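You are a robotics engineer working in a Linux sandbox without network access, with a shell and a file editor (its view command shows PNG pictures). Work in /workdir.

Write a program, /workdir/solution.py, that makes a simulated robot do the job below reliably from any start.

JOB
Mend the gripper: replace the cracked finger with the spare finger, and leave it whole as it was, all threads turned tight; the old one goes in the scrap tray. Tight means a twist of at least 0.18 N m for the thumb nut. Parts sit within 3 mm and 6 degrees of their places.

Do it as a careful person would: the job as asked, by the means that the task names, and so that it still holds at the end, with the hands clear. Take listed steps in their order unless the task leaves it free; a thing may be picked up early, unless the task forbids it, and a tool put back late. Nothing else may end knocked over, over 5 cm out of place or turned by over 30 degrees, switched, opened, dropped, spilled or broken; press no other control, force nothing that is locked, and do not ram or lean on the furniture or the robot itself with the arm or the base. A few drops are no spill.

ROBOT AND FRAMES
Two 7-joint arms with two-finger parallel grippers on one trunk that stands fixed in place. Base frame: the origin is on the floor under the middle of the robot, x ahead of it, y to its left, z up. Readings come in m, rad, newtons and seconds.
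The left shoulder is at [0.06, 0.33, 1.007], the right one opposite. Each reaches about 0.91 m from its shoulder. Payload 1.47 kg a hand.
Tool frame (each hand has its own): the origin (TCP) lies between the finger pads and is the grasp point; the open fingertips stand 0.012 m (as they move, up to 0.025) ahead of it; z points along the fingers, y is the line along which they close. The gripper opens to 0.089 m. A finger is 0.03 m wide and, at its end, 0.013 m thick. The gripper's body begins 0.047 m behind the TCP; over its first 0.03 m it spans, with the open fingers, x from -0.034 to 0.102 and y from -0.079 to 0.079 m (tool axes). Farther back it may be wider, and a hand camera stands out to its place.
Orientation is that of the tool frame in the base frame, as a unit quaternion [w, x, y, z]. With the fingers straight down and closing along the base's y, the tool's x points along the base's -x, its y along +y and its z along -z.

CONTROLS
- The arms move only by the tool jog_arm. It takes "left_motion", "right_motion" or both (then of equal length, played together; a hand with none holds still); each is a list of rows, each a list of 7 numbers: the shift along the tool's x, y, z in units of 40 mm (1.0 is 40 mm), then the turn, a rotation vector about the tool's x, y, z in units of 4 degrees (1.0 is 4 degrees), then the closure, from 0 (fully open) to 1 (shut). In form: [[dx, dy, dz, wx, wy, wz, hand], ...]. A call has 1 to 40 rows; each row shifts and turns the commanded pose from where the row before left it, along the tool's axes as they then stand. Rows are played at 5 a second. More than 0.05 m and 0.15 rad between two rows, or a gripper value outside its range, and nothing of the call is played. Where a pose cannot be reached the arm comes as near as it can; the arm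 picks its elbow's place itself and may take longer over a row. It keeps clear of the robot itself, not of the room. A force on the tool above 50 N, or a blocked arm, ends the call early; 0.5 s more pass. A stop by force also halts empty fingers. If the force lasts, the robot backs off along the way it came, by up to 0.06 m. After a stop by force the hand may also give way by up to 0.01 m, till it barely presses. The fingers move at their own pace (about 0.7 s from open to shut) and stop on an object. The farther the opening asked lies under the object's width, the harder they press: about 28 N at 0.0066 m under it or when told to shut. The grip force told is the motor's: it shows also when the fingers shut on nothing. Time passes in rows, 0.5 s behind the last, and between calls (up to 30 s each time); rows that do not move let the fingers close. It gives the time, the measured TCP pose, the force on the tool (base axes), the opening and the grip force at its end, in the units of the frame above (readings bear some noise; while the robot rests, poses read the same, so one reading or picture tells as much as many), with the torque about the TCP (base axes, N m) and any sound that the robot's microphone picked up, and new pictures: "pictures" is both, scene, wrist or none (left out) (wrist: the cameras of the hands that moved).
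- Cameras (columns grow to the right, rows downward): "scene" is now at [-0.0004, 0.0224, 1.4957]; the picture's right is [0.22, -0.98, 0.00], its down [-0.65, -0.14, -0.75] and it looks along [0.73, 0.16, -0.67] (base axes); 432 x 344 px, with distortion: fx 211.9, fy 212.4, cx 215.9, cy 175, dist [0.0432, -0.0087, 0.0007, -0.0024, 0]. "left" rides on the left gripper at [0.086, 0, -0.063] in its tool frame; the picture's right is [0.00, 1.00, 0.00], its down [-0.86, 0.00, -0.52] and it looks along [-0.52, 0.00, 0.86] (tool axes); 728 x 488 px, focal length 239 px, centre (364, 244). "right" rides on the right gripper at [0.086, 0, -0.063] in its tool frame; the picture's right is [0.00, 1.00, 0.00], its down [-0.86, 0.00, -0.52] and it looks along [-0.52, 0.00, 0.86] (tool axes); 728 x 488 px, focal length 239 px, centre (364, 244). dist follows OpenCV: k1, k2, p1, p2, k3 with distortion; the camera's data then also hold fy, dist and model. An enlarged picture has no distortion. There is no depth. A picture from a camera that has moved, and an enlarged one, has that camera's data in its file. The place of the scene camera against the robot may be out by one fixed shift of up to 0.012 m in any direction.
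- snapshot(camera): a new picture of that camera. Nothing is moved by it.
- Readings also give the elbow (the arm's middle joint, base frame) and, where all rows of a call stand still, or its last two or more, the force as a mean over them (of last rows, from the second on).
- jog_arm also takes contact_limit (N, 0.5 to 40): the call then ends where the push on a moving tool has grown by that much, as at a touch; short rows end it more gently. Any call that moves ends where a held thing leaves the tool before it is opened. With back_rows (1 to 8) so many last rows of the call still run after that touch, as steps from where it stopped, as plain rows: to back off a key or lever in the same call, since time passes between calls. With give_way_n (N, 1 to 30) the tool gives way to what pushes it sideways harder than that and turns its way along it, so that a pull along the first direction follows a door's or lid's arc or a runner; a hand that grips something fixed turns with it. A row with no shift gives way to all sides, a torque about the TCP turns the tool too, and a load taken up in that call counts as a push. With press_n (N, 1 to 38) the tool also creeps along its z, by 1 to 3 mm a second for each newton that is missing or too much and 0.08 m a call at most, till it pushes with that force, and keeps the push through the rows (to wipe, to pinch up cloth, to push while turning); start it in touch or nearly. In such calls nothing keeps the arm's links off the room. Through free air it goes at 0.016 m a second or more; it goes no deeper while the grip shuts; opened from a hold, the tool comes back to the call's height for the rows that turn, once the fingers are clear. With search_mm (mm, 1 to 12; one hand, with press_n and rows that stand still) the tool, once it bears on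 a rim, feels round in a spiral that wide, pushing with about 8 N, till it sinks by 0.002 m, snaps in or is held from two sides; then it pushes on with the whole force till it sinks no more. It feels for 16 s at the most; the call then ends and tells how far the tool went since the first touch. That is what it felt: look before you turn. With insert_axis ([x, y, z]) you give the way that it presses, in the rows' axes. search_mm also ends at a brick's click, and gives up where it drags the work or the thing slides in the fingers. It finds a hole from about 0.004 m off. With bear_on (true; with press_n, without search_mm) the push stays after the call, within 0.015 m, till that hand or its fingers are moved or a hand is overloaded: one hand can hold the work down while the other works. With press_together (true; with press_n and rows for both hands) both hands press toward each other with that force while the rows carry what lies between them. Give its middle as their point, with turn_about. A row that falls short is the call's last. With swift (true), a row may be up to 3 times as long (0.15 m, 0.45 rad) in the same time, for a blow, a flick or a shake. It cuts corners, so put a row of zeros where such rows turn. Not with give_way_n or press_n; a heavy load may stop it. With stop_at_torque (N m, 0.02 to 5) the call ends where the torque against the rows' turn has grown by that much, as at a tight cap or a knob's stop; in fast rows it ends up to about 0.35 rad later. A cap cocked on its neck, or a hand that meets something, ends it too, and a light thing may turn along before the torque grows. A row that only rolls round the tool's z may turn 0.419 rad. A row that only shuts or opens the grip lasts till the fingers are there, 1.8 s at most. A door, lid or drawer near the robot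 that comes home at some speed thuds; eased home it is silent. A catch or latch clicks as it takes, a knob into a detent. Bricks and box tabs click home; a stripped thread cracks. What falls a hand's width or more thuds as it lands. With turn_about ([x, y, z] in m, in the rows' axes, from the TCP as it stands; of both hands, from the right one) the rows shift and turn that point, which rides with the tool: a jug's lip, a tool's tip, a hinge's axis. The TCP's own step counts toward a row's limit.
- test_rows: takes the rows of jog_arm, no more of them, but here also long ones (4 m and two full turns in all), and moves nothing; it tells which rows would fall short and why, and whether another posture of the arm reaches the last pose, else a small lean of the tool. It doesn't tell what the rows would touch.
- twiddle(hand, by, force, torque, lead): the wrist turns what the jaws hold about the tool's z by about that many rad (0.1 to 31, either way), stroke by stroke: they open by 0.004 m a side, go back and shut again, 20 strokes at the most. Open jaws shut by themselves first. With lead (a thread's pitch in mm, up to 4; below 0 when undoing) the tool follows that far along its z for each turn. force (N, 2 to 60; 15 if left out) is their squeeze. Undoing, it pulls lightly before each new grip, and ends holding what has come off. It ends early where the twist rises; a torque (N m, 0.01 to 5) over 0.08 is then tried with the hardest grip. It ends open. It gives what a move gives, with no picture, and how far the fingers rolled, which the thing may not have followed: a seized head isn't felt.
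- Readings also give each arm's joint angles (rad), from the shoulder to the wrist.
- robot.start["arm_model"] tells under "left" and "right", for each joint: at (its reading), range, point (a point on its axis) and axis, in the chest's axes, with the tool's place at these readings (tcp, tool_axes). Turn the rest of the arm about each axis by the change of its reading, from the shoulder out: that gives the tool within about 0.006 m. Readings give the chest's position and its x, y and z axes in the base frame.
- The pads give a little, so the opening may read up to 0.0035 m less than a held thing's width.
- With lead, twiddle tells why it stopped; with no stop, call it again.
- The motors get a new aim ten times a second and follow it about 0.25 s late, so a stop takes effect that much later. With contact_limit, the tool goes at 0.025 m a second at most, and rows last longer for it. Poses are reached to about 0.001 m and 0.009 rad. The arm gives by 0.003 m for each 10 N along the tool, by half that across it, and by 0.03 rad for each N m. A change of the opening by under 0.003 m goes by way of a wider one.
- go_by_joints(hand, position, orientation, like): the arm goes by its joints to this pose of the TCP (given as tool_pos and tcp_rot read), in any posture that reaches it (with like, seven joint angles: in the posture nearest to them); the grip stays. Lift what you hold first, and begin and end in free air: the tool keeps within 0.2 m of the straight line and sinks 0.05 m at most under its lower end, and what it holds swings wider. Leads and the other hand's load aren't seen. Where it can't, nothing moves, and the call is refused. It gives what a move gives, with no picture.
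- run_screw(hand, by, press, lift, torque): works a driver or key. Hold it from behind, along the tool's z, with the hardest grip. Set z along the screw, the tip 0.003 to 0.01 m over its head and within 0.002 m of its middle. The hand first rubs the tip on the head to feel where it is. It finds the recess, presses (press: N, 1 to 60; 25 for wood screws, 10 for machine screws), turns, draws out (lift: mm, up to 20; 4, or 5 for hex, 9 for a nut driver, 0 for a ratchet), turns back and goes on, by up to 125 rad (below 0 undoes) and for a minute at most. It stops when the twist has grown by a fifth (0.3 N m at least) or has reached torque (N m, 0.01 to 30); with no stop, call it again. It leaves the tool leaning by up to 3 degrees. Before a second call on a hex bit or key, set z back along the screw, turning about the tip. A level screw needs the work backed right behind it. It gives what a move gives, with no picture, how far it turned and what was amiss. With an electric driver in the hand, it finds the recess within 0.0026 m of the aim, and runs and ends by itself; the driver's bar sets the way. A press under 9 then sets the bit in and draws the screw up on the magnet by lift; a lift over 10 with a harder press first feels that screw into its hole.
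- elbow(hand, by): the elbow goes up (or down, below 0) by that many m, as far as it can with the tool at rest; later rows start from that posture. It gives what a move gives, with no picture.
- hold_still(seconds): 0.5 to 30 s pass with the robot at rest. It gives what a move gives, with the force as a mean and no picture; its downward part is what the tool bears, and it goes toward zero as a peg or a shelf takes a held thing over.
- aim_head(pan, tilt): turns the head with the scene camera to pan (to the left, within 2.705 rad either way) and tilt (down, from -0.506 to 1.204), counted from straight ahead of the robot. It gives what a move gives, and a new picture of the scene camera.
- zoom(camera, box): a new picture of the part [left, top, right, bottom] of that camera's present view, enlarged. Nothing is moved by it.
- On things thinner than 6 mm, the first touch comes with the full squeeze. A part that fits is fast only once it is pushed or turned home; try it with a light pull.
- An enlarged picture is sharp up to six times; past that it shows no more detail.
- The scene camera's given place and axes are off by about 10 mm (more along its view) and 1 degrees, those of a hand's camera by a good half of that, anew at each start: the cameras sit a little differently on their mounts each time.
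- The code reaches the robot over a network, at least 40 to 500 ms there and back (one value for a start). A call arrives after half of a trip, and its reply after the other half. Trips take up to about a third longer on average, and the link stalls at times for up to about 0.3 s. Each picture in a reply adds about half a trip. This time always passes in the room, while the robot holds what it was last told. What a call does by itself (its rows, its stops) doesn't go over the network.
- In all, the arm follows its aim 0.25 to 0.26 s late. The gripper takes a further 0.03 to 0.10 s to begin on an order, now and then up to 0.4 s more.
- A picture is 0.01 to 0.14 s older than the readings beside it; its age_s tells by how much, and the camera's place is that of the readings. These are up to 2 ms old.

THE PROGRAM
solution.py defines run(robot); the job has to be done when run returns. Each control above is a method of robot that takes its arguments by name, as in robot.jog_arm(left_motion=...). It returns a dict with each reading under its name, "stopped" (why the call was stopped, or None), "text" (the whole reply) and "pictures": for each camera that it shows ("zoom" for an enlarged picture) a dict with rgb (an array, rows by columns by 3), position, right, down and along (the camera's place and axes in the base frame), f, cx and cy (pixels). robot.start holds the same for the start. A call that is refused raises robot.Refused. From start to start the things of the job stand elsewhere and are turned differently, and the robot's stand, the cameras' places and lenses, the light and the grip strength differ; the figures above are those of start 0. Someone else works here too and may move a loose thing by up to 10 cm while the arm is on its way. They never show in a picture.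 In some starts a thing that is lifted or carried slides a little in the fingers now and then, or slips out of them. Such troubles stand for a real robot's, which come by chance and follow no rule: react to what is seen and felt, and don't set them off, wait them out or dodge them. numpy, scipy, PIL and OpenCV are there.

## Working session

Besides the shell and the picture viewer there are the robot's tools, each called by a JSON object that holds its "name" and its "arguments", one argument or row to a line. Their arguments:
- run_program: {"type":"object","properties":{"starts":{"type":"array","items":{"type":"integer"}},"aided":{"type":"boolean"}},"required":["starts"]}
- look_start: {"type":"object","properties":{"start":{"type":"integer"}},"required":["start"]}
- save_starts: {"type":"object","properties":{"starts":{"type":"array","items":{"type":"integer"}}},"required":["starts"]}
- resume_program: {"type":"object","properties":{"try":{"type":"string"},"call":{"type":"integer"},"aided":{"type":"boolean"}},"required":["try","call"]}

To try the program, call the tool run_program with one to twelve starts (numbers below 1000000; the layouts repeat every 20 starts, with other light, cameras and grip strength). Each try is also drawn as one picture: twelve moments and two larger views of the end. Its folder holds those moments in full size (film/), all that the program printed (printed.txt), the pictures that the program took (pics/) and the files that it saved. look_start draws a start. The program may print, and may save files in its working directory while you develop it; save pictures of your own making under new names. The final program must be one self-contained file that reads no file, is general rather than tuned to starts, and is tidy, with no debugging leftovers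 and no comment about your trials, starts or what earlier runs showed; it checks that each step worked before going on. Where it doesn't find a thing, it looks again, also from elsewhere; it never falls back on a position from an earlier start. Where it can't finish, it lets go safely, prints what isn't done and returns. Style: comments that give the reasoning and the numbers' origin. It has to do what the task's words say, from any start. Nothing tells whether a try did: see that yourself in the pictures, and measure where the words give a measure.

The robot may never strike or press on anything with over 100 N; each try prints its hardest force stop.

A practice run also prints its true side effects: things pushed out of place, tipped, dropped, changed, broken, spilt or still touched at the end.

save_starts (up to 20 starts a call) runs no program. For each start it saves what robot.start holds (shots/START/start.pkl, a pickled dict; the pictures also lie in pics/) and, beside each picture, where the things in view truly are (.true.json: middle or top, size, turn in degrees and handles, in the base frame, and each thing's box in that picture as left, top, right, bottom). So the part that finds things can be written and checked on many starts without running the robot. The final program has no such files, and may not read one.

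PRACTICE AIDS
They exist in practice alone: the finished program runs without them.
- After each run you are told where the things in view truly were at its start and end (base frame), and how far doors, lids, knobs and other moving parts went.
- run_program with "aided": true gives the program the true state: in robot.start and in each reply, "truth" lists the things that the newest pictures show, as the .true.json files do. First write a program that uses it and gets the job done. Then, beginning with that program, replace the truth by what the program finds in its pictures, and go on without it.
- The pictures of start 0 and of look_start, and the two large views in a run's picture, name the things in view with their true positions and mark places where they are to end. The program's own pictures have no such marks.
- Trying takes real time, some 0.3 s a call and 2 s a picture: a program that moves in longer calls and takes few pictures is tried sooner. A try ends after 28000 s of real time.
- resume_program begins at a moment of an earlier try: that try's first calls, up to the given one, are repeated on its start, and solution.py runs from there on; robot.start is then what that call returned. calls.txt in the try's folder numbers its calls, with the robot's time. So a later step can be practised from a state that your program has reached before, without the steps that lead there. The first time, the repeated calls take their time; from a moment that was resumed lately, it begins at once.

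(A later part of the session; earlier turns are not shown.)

View /workdir/start0/pics/000_scene.png

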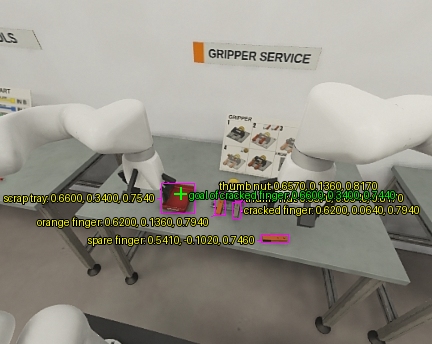

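```bash
cd /workdir && cat runs/012_start3/log.txt | cut -c1-190 | sed -n '151,300p'
```

```text
[112  367.0] = plan_grasp spare finger on the stud right [-30.9   0.2  76. ] y-0.3 t5.4 open 0.036
[113  370.7]   jog r ri=12 co=6 [-30.2   0.   75.7] y-0.4 t5.4 F [-0.4  0.9 -1.3] Tz 0.01 w 34.0 0.0 j3 -0.1 j7 0.4 
[114  372.0]   jog r ri=2 [-30.2   0.1  75.9] y-0.4 t5.4 F [0.  0.3 0.1] Tz 0.03 w 20.1 27.7 j3 -0.1 j7 0.4 
[115  376.4]   jog r ri=19 co=6 [-30.9   0.4 111.9] y-0.4 t5.4 F [0.3 0.1 0.5] Tz 0.02 w 20.1 27.5 j3 -0.1 j7 0.4 
[115  376.4] > place right on the stud
[116  376.4] = measure right spare finger   0.71 [-0.1  0.3 87.2] y-0.5 t5.1
[116  376.4] = inspect right True [28.4  0.1 27.6] pitch 0.3
[117  378.2]   jog r ri=3 [-27.7  -1.  110.7] y-0.0 t0.5 F [ 1.2 -0.2  0.7] Tz 0.0 w 20.1 27.8 j3 -0.1 j7 0.4 
[118  378.2] = measure right gripper   0.94 [ 0.8 36.3 -0.3] y0.1 t0.4
[119  378.2] = measure right spare finger   0.69 [ 0.5 -1.  83.7] y-0.2 t0.2
[119  378.2] = inspect right True [28.3  0.1 27.6] pitch 0.3
[120  383.5]   jog r ri=20 co=6 [-27.8  -0.6  75.1] y0.3 t0.3 F [-2.6 -0.9  2.8] Tz -0.07 w 20.1 28.0 j3 -0.1 j7 0.4 
[121  383.5] = measure right gripper   0.98 [ 0.8 35.6 -0.4] y0.1 t0.3
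[122  383.5] = measure right spare finger   0.69 [ 0.5  0.2 48.2] y0.1 t0.2
[122  383.5] = inspect right True [28.8  0.1 27.5] pitch 0.3
[123  385.7]   jog r ri=2 [-28.   -0.5  75.2] y0.3 t0.4 F [-0.5  0.4  0.2] Tz 0.03 w 34.0 0.0 j3 -0.1 j7 0.4 
[124  386.8]   jog r ri=2 [-28.3  -0.4  90.2] y0.3 t0.1 F [ 0.6 -0.3 -0.2] Tz 0.0 w 34.0 0.1 j3 -0.1 j7 0.4 
[125  386.8] = measure right gripper   0.97 [ 0.3 36.4 -0.8] y0.0 t0.3
[126  386.8] = measure right spare finger   0.63 [ 2.6  0.5 47.1] y0.6 t0.7
[126  386.8] > bring collar on the stud
[126  386.8] > pick collar on the stud
[126  386.8] = plan_grasp collar on the stud right [   0.3 -105.3   27.5] y-6.5 t0.2 open 0.039
[127  388.5]   jog r ri=2 [-28.1  -1.2  93.1] y0.3 t0.1 F [-0.1 -1.2  0.3] Tz 0.0 w 34.0 0.0 j3 -0.1 j7 0.4 
[128  390.0]   jog r ri=2 [-28.1  -1.2  93.1] y0.3 t0.1 F [ 1.1 -0.5  0. ] Tz 0.02 w 38.7 0.0 j3 -0.1 j7 0.4 
[129  392.2]   jog r ri=8 [  -1.4 -105.2   60.2] y-6.5 t0.5 F [-0.6  0.7 -0.1] Tz -0.02 w 38.7 0.1 j3 -0.1 j7 0.3 
[130  392.2] = measure right collar   1.00 [   0.4 -105.6    1.1] y16.6 t0.8
[130  392.2] = plan_grasp collar on the stud right [   0.1 -105.6   28.1] y-6.5 t0.8 open 0.039
[131  396.8]   jog r ri=18 co=6 [   2.6 -104.4   28.7] y-6.7 t0.9 F [-0.2  0.   0.2] Tz 0.05 w 38.7 0.0 j3 -0.1 j7 0.4 
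[132  398.0]   jog r ri=2 [   2.6 -104.5   28.8] y-6.7 t0.9 F [ 0.8  0.2 -0.4] Tz 0.01 w 22.9 28.1 j3 -0.1 j7 0.4 
[133  400.1]   jog r ri=7 co=6 [   2.4 -104.3   40.7] y-6.7 t0.9 F [-0.3 -0.4  0.9] Tz -0.01 w 22.9 28.5 j3 -0.1 j7 0.4 
[133  400.1] > place right on the stud
[134  400.1] = measure right collar   0.99 [   0.8 -104.2   12.5] y-6.7 t0.2
[134  400.1] = inspect right True [-2.1  0.  28.2] pitch 0.7
[135  402.9]   jog r ri=9 [  0.8   0.5 111.7] y-0.2 t1.0 F [0.2 0.1 0.1] Tz -0.02 w 22.9 28.0 j3 -0.1 j7 0.4 
[136  402.9] = measure right gripper   0.94 [ 0.5 36.7 -0.9] y-0.1 t0.4
[137  402.9] = measure right collar   1.00 [-0.7  0.1 84.6] y-0.2 t0.4
[137  402.9] = inspect right True [-2.   0.  28.1] pitch 0.7
[138  407.0]   jog r ri=15 co=6 [ 2.  -0.  88.2] y0.5 t0.6 F [-1.4  0.3  3.9] Tz 0.02 w 22.9 27.7 j3 -0.1 j7 0.4 
[139  407.0] = measure right gripper   0.95 [-0.  36.6 -0.4] y0.1 t0.5
[140  407.0] = measure right collar   0.99 [ 0.8 -0.4 60.7] y0.5 t0.1
[140  407.0] = inspect right True [-2.   0.  28.1] pitch 0.5
[141  409.2]   jog r ri=2 [ 2.  -0.1 88.3] y0.4 t0.5 F [-0.2  1.   1.1] Tz 0.0 w 36.4 0.0 j3 -0.1 j7 0.4 
[142  410.2]   jog r ri=2 [ 2.3  0.2 99. ] y0.4 t0.5 F [-0.3  0.   0.8] Tz 0.02 w 36.4 0.1 j3 -0.1 j7 0.4 
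[143  410.2] = measure right gripper   0.95 [ 0.7 37.  -0.8] y0.0 t0.4
[144  410.2] = measure right collar   1.00 [ 0.9 -0.5 60.9] y0.5 t0.4
[144  410.2] > bring thumb nut on the stud
[144  410.2] > pick thumb nut on the stud
[144  410.2] = plan_grasp thumb nut on the stud right [-78.2 -84.7  27.3] y-2.5 t0.3 open 0.042
[145  411.9]   jog r ri=2 [  1.1  -1.  102.2] y0.4 t0.5 F [0.6 0.  0.1] Tz -0.03 w 36.4 0.1 j3 -0.1 j7 0.4 
[146  412.9]   jog r ri=2 [  1.1  -1.  102.1] y0.4 t0.5 F [ 0.6 -0.4  0.6] Tz -0.01 w 41.4 0.1 j3 -0.1 j7 0.4 
[147  415.5]   jog r ri=9 [-77.8 -84.9  60.2] y-2.5 t0.5 F [0.2 0.  0.3] Tz -0.01 w 41.4 0.2 j3 -0.1 j7 0.3 
[148  415.5] = measure right thumb nut   1.00 [-78.3 -84.6  -0.6] y20.6 t0.4
[148  415.5] = plan_grasp thumb nut on the stud right [-78.5 -84.6  26.4] y-2.5 t0.4 open 0.042
[149  420.0]   jog r ri=18 co=6 [-77.9 -84.5  24.8] y-2.5 t0.3 F [ 0.6 -0.2  0.6] Tz -0.02 w 41.4 0.2 j3 -0.1 j7 0.3 
[150  421.4]   jog r ri=2 [-77.7 -84.5  25.2] y-2.5 t0.3 F [0.2 0.6 0.5] Tz 0.0 w 25.6 28.3 j3 -0.1 j7 0.3 
[151  423.5]   jog r ri=7 co=6 [-78.6 -83.4  37.4] y-2.6 t0.5 F [ 0.9  0.5 -1.2] Tz 0.04 w 25.6 27.6 j3 -0.1 j7 0.3 
[151  423.5] > place right on the stud
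[152  423.5] = measure right thumb nut   0.97 [-79.  -83.3  11.7] y-2.6 t0.7
[152  423.5] = inspect right True [-0.6  0.1 25.7] pitch 0.0
[153  426.4]   jog r ri=9 [  1.4  -1.1 108.3] y0.1 t0.3 F [ 0.4  0.  -0.3] Tz -0.02 w 25.6 28.1 j3 -0.1 j7 0.4 
[154  426.4] = measure right gripper   0.96 [-0.  35.8 -0.2] y0.0 t0.4
[155  426.4] = measure right thumb nut   0.96 [ 1.1 -0.7 83. ] y0.1 t0.1
[155  426.4] = inspect right True [-0.6  0.1 25.7] pitch 0.1
[156  428.1]   jog r ri=2 [  0.3   0.5 110.7] y0.1 t0.3 F [ 0.2 -0.1 -0.5] Tz 0.05 w 25.6 27.8 j3 -0.1 j7 0.4 
[157  428.1] = measure right gripper   0.94 [ 0.3 36.4  0.3] y0.0 t0.3
[158  428.1] = measure right thumb nut   0.96 [-0.3  0.4 85. ] y0.1 t0.2
[158  428.1] = inspect right True [-0.6  0.  25.6] pitch 0.1
[159  431.0]   jog r ri=8 co=6 [ 0.1  1.8 97.8] y0.1 t0.4 F [-0.7 -0.1  2.4] Tz 0.02 w 25.6 28.0 j3 -0.1 j7 0.4 
[160  431.0] = measure right gripper   0.95 [ 0.5 38.2 -1.5] y0.0 t0.4
[161  431.0] = measure right thumb nut   0.97 [-0.4 -0.  73.8] y0.1 t0.3
[161  431.0] = inspect right True [-0.5 -0.  25.7] pitch -0.2
[162  432.8]   jog r ri=2 [-0.4 -0.1 97.8] y0.1 t0.4 F [-0.7  0.6 -0.3] Tz -0.01 w 39.6 0.1 j3 -0.1 j7 0.4 
[163  434.0]   jog r ri=3 [  0.8   1.6 125.2] y0.1 t0.4 F [ 0.1  0.2 -0.5] Tz -0.02 w 39.6 0.0 j3 -0.1 j7 0.4 
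[164  434.0] = measure right gripper   0.92 [ 0.3 37.6  0.9] y0.1 t0.4
[165  434.0] = measure right thumb nut   1.00 [-0.2 -0.1 73.9] y0.1 t0.4
[165  434.0] > tighten
[166  435.5]   jog r ri=2 [ -0.7   0.2 125.3] y0.1 t0.4 F [-0.7 -0.1 -0.3] Tz 0.0 w 39.6 0.0 j3 -0.1 j7 0.4 
[167  435.5] = measure right gripper   0.93 [ 0.6 36.2  0.2] y0.0 t0.4
[168  435.5] = measure right thumb nut   1.00 [-0.1 -0.  74.4] y-0.0 t0.4
[168  435.5] = nut_rise 6.35
[169  439.5]   jog r ri=14 co=6 [ 0.3 -1.  99.4] y-0.3 t0.1 F [ 1.2 -0.5  0. ] Tz 0.02 w 39.6 0.0 j3 -0.1 j7 0.4 
[170  490.4]   twi r by=15 le=1 to=0.28 [ 0.1  0.2 96.6] y-139.9 t0.5 F [0.2 0.7 0.6] Tz -0.01 w 38.5 0.1 j3 -0.3 j7 2.8  fingers rolled: 14.992 strokes: 6
[171  491.7]   jog r ri=3 [  0.1  -0.7 124.4] y-139.9 t0.5 F [-0.2  0.6  0. ] Tz -0.03 w 38.5 0.0 j3 -0.3 j7 2.8 
[172  492.7]   jog r ri=2 [  0.1  -0.7 124.4] y-139.9 t0.5 F [-0.1 -0.4  0.3] Tz 0.01 w 41.6 0.0 j3 -0.3 j7 2.8 
[173  497.8]   jog r ri=22 [ -0.1   0.1 127.6] y0.2 t0.3 F [ 0.1  0.  -0.2] Tz 0.01 w 41.6 0.0 j3 -0.0 j7 0.4 
[174  497.8] = measure right gripper   0.90 [ 0.2 36.1  1.2] y0.1 t0.4
[175  497.8] = measure right thumb nut   1.00 [-0.1 -0.  71.5] y-0.0 t0.5
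[175  497.8] = nut_rise 3.49
[176  502.4]   jog r ri=17 co=6 [-0.2 -1.  97.4] y-0.5 t0.2 F [-0.4 -0.7  1.1] Tz -0.01 w 41.6 0.1 j3 -0.0 j7 0.4 
[177  551.3]   twi r by=15 le=1 to=0.28 [-2.  -1.7 94.8] y-139.9 t0.6 F [-0.3  0.2  0.9] Tz -0.01 w 38.2 0.0 j3 -0.3 j7 2.8  fingers rolled: 14.992 strokes: 6
[178  552.5]   jog r ri=3 [ -1.8  -0.1 121.9] y-139.9 t0.6 F [-0.1 -0.5  0.3] Tz 0.0 w 38.2 0.1 j3 -0.3 j7 2.8 
[179  553.6]   jog r ri=2 [ -1.8  -0.1 121.9] y-139.9 t0.6 F [-0.1  0.2 -0.2] Tz 0.0 w 42.4 0.1 j3 -0.3 j7 2.8 
[180  558.6]   jog r ri=22 [  1.1   1.1 123.1] y-0.2 t0.5 F [ 0.1 -1.3 -0.4] Tz 0.0 w 42.4 0.0 j3 0.0 j7 0.4 
[181  558.6] = measure right gripper   0.91 [-0.2 37.5  1.1] y0.0 t0.4
[182  558.6] = measure right thumb nut   1.00 [-0.  -0.3 69. ] y-0.0 t0.5
[182  558.6] = nut_rise 0.99
[183  563.0]   jog r ri=16 co=6 [-0.9 -0.3 92.5] y-0.4 t0.0 F [ 0.2 -0.4  0.3] Tz 0.01 w 42.4 0.1 j3 -0.0 j7 0.4 
[184  599.2]   twi r by=12.2 le=1 to=0.28 [-1.3  0.1 93.2] y-60.2 t0.3 F [ 0.  -1.2  0.4] Tz -0.01 w 39.1 0.1 j3 -0.1 j7 1.4 the twist at the wrist rose to the torque asked for fingers rolle
[185  602.0]   jog r ri=11 [  0.7  -0.  119.5] y0.3 t0.0 F [ 0.5 -0.3  0.1] Tz -0.01 w 39.1 0.1 j3 0.0 j7 0.4 
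[186  602.0] = measure right gripper   0.90 [ 0.2 36.8  0.5] y0.1 t0.5
[187  602.0] = measure right thumb nut   1.00 [-0.1 -0.  67.9] y-0.0 t0.5
[187  602.0] = nut_rise -0.13
[188  606.1]   jog r ri=15 co=6 [ 0.5  0.7 92.4] y0.2 t0.2 F [ 0.6 -0.1 -0.5] Tz 0.0 w 39.1 0.1 j3 0.0 j7 0.4 
[189  607.6]   jog r ri=2 [ 0.4  0.1 92.4] y0.1 t0.2 F [-1.4 -2.2  0.5] Tz -0.03 w 24.5 27.8 j3 0.0 j7 0.4 
[190  608.6]   jog r ri=10 st=0.28 [ 0.7  0.1 92.4] y-1.4 t0.3 F [-1.6 -1.1  0.4] Tz -0.17 w 25.6 28.1 j3 0.0 j7 0.5 stopped in row 3 (right hand): the torque grew by the amount asked
[191  609.9]   jog r ri=2 [ 0.8  0.1 92.4] y-1.0 t0.3 F [-0.4 -0.1 -0.1] Tz 0.0 w 41.6 0.0 j3 0.0 j7 0.4 
[191  609.9] = bears_twist False
[192  610.9]   jog r ri=2 co=6 [-2.5 -0.4 92.9] y-0.2 t0.3 F [-0.3 -0.5 -0.1] Tz 0.01 w 41.6 0.1 j3 0.0 j7 0.4 
[193  622.5]   twi r by=6 le=1 to=0.28 [-2.4 -0.5 92.9] y-3.8 t0.3 F [ 0.6 -0.7 -0.4] Tz 0.0 w 38.0 0.0 j3 0.0 j7 0.5 the twist at the wrist rose to the torque asked for fingers rolled: 0.03
[194  623.7]   jog r ri=3 [ -0.2  -0.6 118.6] y-3.8 t0.2 F [-0.5  0.3  0.3] Tz 0.01 w 38.0 0.0 j3 0.0 j7 0.5 
[195  624.7]   jog r ri=2 [ -0.2  -0.7 118.5] y-3.8 t0.3 F [0.3 0.3 0.2] Tz 0.05 w 42.1 0.1 j3 0.0 j7 0.5 
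[196  625.8]   jog r ri=2 [ -0.3   1.3 118.1] y-0.3 t0.2 F [-0.7  0.2  0. ] Tz 0.02 w 42.1 0.1 j3 0.0 j7 0.4 
[197  625.8] = measure right gripper   0.90 [ 0.9 36.5 -0.3] y-0.0 t0.4
[198  625.8] = measure right thumb nut   1.00 [-0.1 -0.  67.9] y-0.0 t0.5
[198  625.8] = nut_rise -0.06
[199  629.7]   jog r ri=14 co=6 [-0.8 -1.7 93.4] y0.2 t0.2 F [-0.6  0.1 -0.4] Tz 0.02 w 42.1 0.1 j3 0.0 j7 0.4 
[200  631.2]   jog r ri=2 [-0.8 -1.7 93.6] y0.2 t0.3 F [ 0.7  1.4 -0.7] Tz 0.03 w 25.3 28.2 j3 0.0 j7 0.4 
[201  632.8]   jog r ri=10 st=0.28 [-0.5 -1.7 93.5] y-3.9 t0.5 F [ 0.8  0.5 -0.5] Tz -0.04 w 24.8 28.2 j3 0.0 j7 0.5 stopped in row 3 (right hand): the torque grew by the amount asked
[202  634.0]   jog r ri=2 [-0.5 -1.7 93.5] y-3.3 t0.4 F [-1.3 -0.5 -0.9] Tz 0.01 w 41.9 0.0 j3 0.0 j7 0.5 
[202  634.0] = bears_twist False
[203  635.0]   jog r ri=2 co=6 [ 1.7  1.6 91.7] y-0.4 t0.0 F [-0.5  0.3 -0.6] Tz 0.03 w 41.9 0.0 j3 0.0 j7 0.4 
[204  646.0]   twi r by=6 le=1 to=0.28 [ 1.3 -0.1 93. ] y-4.3 t0.1 F [ 0.2  0.9 -0.2] Tz 0.03 w 38.0 0.0 j3 0.0 j7 0.5 the twist at the wrist rose to the torque asked for fingers rolled: 0.0
[205  647.2]   jog r ri=3 [  1.5   0.8 118.6] y-4.4 t0.1 F [0.2 0.4 0. ] Tz 0.05 w 38.0 0.1 j3 0.0 j7 0.5 
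[206  648.3]   jog r ri=2 [  1.6   0.8 118.7] y-4.4 t0.1 F [0.1 0.3 0.4] Tz 0.02 w 42.1 0.0 j3 0.0 j7 0.5 
[207  649.3]   jog r ri=2 [ -1.9  -1.1 118.3] y-0.0 t0.3 F [-0.4  0.3 -0.4] Tz 0.0 w 42.1 0.1 j3 0.0 j7 0.4 
[208  649.3] = measure right gripper   0.94 [ 0.1 35.6  0. ] y-0.0 t0.3
[209  649.3] = measure right thumb nut   1.00 [-0.1 -0.  67.9] y-0.0 t0.4
[209  649.3] = nut_rise -0.1
[210  653.2]   jog r ri=14 co=6 [ 0.5 -0.7 92.1] y-0.0 t0.5 F [1.  0.3 0.2] Tz -0.03 w 42.1 0.0 j3 0.0 j7 0.4 
[211  654.7]   jog r ri=2 [ 1.3  0.6 91.8] y-0.0 t0.5 F [1.4 2.7 0.1] Tz 0.04 w 25.2 27.6 j3 0.0 j7 0.4 
[212  656.2]   jog r ri=10 st=0.28 [ 1.1  0.5 91.8] y-3.9 t0.2 F [0.6 1.6 0.2] Tz -0.17 w 24.7 28.1 j3 0.0 j7 0.5 stopped in row 3 (right hand): the torque grew by the amount asked
[213  657.5]   jog r ri=2 [ 1.1  0.5 91.9] y-3.9 t0.2 F [-1.1 -0.4  0.4] Tz 0.02 w 42.0 0.1 j3 0.0 j7 0.5 
[213  657.5] = bears_twist False
[214  658.5]   jog r ri=2 co=6 [-0.5 -1.4 94.2] y0.4 t0.4 F [ 1.   0.7 -0.2] Tz -0.03 w 42.0 0.1 j3 0.0 j7 0.4 
[215  670.2]   twi r by=6 le=1 to=0.28 [-0.6 -1.  94.1] y-5.4 t0.1 F [ 0.1  0.1 -1.5] Tz 0.01 w 38.5 0.1 j3 -0.0 j7 0.5 the twist at the wrist rose to the torque asked for fingers rolled: 0.
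[216  671.4]   jog r ri=2 [  0.2  -0.3 117.5] y-5.4 t0.1 F [-0.5  0.3 -0.2] Tz 0.0 w 38.5 0.1 j3 -0.0 j7 0.5 
[217  672.5]   jog r ri=2 [ -0.2  -0.1 118.9] y-5.4 t0.1 F [-0.1 -0.4  0.1] Tz -0.01 w 42.4 0.0 j3 -0.0 j7 0.5 
[218  673.6]   jog r ri=2 [ -0.5   0.6 118.2] y0.1 t0.1 F [ 0.4 -0.7 -0.7] Tz 0.0 w 42.4 0.1 j3 0.0 j7 0.4 
[219  673.6] = measure right gripper   0.92 [-0.4 36.8  0.3] y0.0 t0.3
[220  673.6] = measure right thumb nut   1.00 [-0.  -0.1 68. ] y-0.0 t0.3
[220  673.6] = nut_rise 0.03
[221  677.7]   jog r ri=14 co=6 [-0.2 -0.2 92. ] y-0.0 t0.2 F [-0.1 -0.5 -0.3] Tz -0.01 w 42.2 0.1 j3 0.0 j7 0.4 
[222  679.2]   jog r ri=2 [-0.2  0.2 92.3] y-0.0 t0.2 F [-0.4  1.4  0.4] Tz -0.09 w 25.3 27.9 j3 0.0 j7 0.4 
[223  680.8]   jog r ri=10 st=0.28 [-0.4  0.1 92.3] y-4.5 t0.2 F [ 0.5 -0.6  1.3] Tz -0.15 w 24.7 28.0 j3 -0.0 j7 0.5 stopped in row 4 (right hand): the torque grew by the amount asked
[224  682.1]   jog r ri=2 [-0.3 -0.  92.2] y-4.2 t0.2 F [ 0.1  0.  -0.4] Tz 0.0 w 42.1 0.1 j3 -0.0 j7 0.5 
[224  682.1] = bears_twist False
[225  683.2]   jog r ri=2 co=6 [ 0.3  0.7 94.1] y-0.3 t0.2 F [-0.3 -0.4  0.1] Tz 0.0 w 42.1 0.0 j3 0.0 j7 0.4 
[226  694.6]   twi r by=6.21 le=1 to=0.28 [ 0.4  0.6 94.3] y-6.4 t0.2 F [ 0.5 -0.3 -0.3] Tz 0.01 w 38.2 0.2 j3 -0.0 j7 0.5 the twist at the wrist rose to the torque asked for fingers rolled:
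[227  695.7]   jog r ri=2 [  0.3  -0.5 119.4] y-6.4 t0.2 F [0.5 0.5 0.4] Tz 0.01 w 38.2 0.0 j3 -0.0 j7 0.5 
[228  696.8]   jog r ri=2 [  0.2  -0.5 119.1] y-6.4 t0.2 F [ 0.4 -0.6 -0.1] Tz 0.01 w 42.5 0.1 j3 -0.0 j7 0.5 
```

```bash
cd /workdir && cat mont.py; cd runs/012_start3; python3 ../../mont.py 2 1 fit107.jpg fit109.jpg fit112.jpg fit103.jpg; ls v 2>/dev/null
```

```text
import sys,cv2,numpy as np
def mont(out,files,cols=2,scale=1.0):
    ims=[cv2.imread(f) if isinstance(f,str) else f for f in files]
    H=max(i.shape[0] for i in ims);W=max(i.shape[1] for i in ims)
    o=[]
    for f,i in zip(files,ims):
        c=np.zeros((H,W,3),np.uint8);c[:i.shape[0],:i.shape[1]]=i
        if scale!=1: c=cv2.resize(c,None,fx=scale,fy=scale,interpolation=cv2.INTER_AREA)
        if isinstance(f,str): cv2.putText(c,f.split('/')[-1][:-4],(3,14),0,0.45,(255,255,0),1)
        o.append(c)
    while len(o)%cols: o.append(np.zeros_like(o[0]))
    cv2.imwrite(out,np.vstack([np.hstack(o[i:i+cols]) for i in range(0,len(o),cols)]))
if __name__=='__main__':
    mont('v/m.png',sys.argv[3:],int(sys.argv[1]),float(sys.argv[2]))
```

View /workdir/runs/012_start3/v/m.png

```text
The path /workdir/runs/012_start3/v/m.png does not exist. Please provide a valid path.
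```

```bash
cd /workdir && python3 mont.py 2 1 runs/012_start3/fit107.jpg runs/012_start3/fit109.jpg runs/012_start3/fit112.jpg runs/012_start3/fit103.jpg; ls runs/012_start3/pics | head; cat runs/012_start3/calls.txt | sed -n '1,12p' | cut -c1-200
```

```text
000_left.json
000_left.png
000_right.json
000_right.png
000_scene.json
000_scene.png
001_zoom.json
001_zoom.png
002_zoom.json
002_zoom.png
1 0.1 s zoom
2 1.9 s zoom
3 4.4 s zoom
4 11.2 s jog_arm
5 16.9 s jog_arm
6 17.0 s snapshot
7 17.4 s zoom
8 17.9 s snapshot
9 18.1 s snapshot
10 19.3 s snapshot
11 20.5 s zoom
12 21.7 s jog_arm
```

View /workdir/v/m.png

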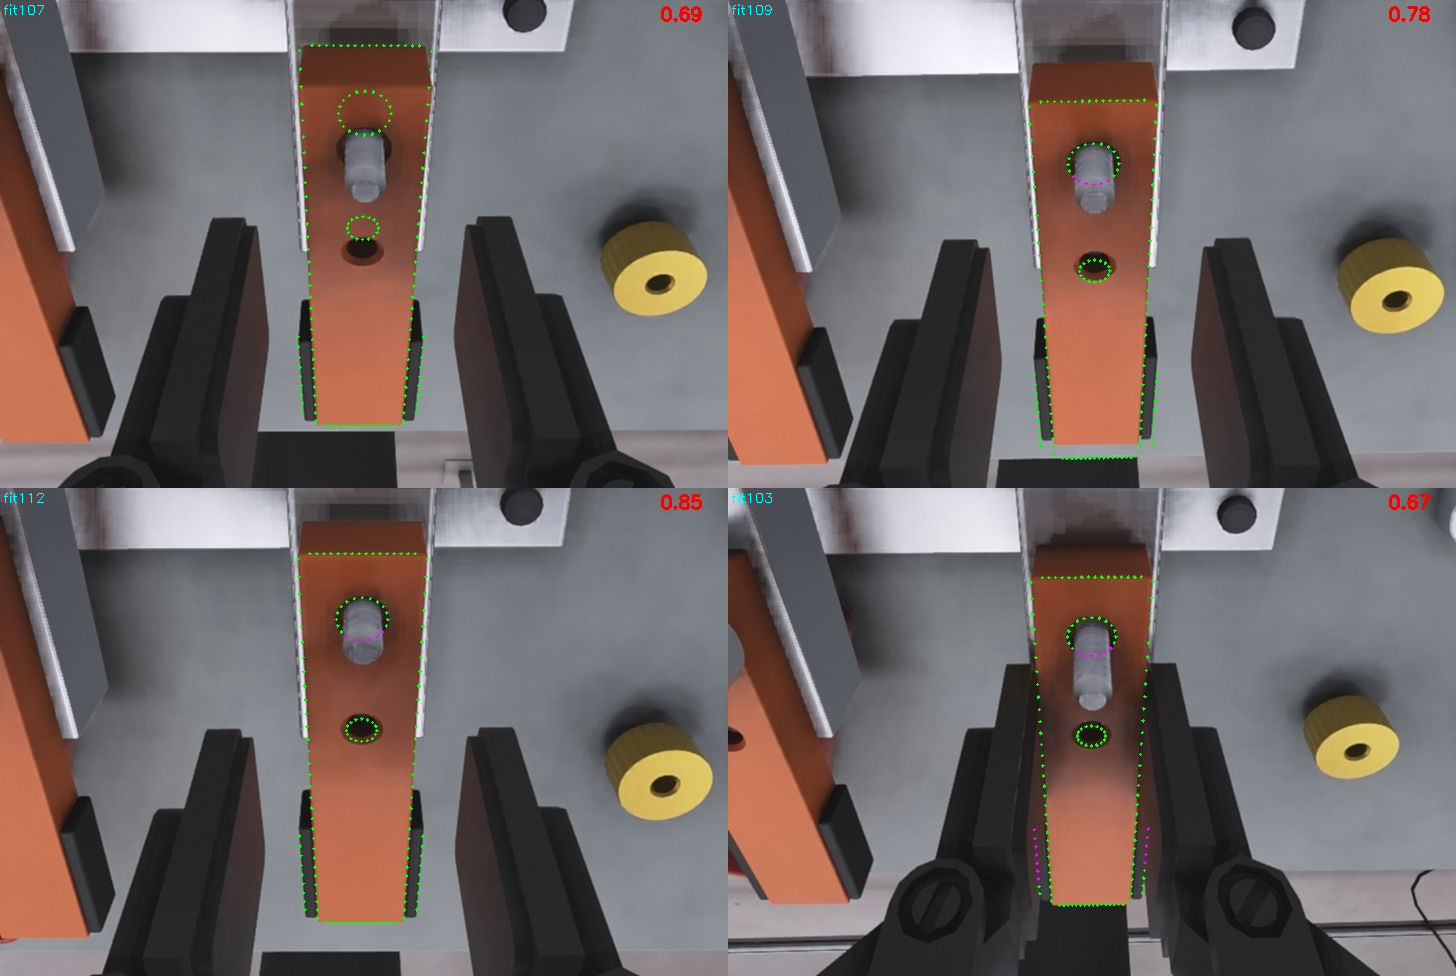

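```bash
cd /workdir && grep -n "spare" runs/012_start1/log.txt | cut -c1-160 | head -20; echo; grep -n "spare" runs/012_start16/log.txt | cut -c1-160 | head -30; ls runs/012_start1/pics | head -30 | tr '\n' ' '
```

```text
11:[  9   16.6] > find spare finger left
12:[ 10   16.6] = sweep spare finger 0.23 [ 84. 316.   0.] y87.7 t0.0 1.0s
13:[ 11   16.6] = measure left spare finger   0.60 [ 79.9 312.2  -3.8] y89.7 t1.7
99:[ 71  278.2] > bring spare finger on the stud
100:[ 71  278.2] > pick spare finger on the stud

11:[  9   16.9] > find spare finger right
12:[ 10   16.9] = sweep spare finger 0.20 [-93.3  46.1   0. ] y-79.0 t0.0 0.9s
13:[ 11   16.9] = measure right spare finger   0.88 [-93.6  44.8   0.5] y-78.1 t0.5
87:[ 68  291.7] = sweep spare finger 0.13 [-423.3 -101.7    0. ] y-175.0 t0.0 0.9s
88:[ 69  291.7] = measure right spare finger   0.86 [-420.1 -101.1    2.9] y-174.2 t0.3
117:[ 89  327.1] > bring spare finger on the stud
118:[ 89  327.1] > pick spare finger on the stud
119:[ 89  327.1] = plan_grasp spare finger on the stud left [-391.2  -98.1   29.6] y5.8 t0.3 open 0.036
124:[ 94  342.2] = measure left spare finger   0.38 None
125:[ 94  342.2] > find spare finger left
126:[ 95  342.2] = sweep spare finger 0.11 [-546.4   42.5    0. ] y5.0 t0.0 1.4s
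127:[ 96  342.2] = measure left spare finger   0.00 None
130:[ 99  355.2] = sweep spare finger 0.23 [-94.3  45.5   0. ] y-75.0 t0.0 1.1s
131:[100  355.2] = measure right spare finger   0.84 [-90.7  45.4  -5.1] y-77.7 t1.7
000_left.json 000_left.png 000_right.json 000_right.png 000_scene.json 000_scene.png 001_zoom.json 001_zoom.png 002_zoom.json 002_zoom.png 003_zoom.json 003_zoom.png 008_left.json 008_left.png 009_zoom.json 009_zoom.png 010_left.json 010_left.png 011_left.json 011_left.png 012_left.json 012_left.png 013_zoom.json 013_zoom.png 018_zoom.json 018_zoom.png 019_zoom.json 019_zoom.png 028_zoom.json 028_zoom.png 
```

```bash
cd /workdir && python3 mont.py 2 1 runs/012_start1/pics/012_left.png runs/012_start1/fit011.jpg runs/012_start16/fit069.jpg runs/012_start16/fit100.jpg
```

```text
(no output)
```

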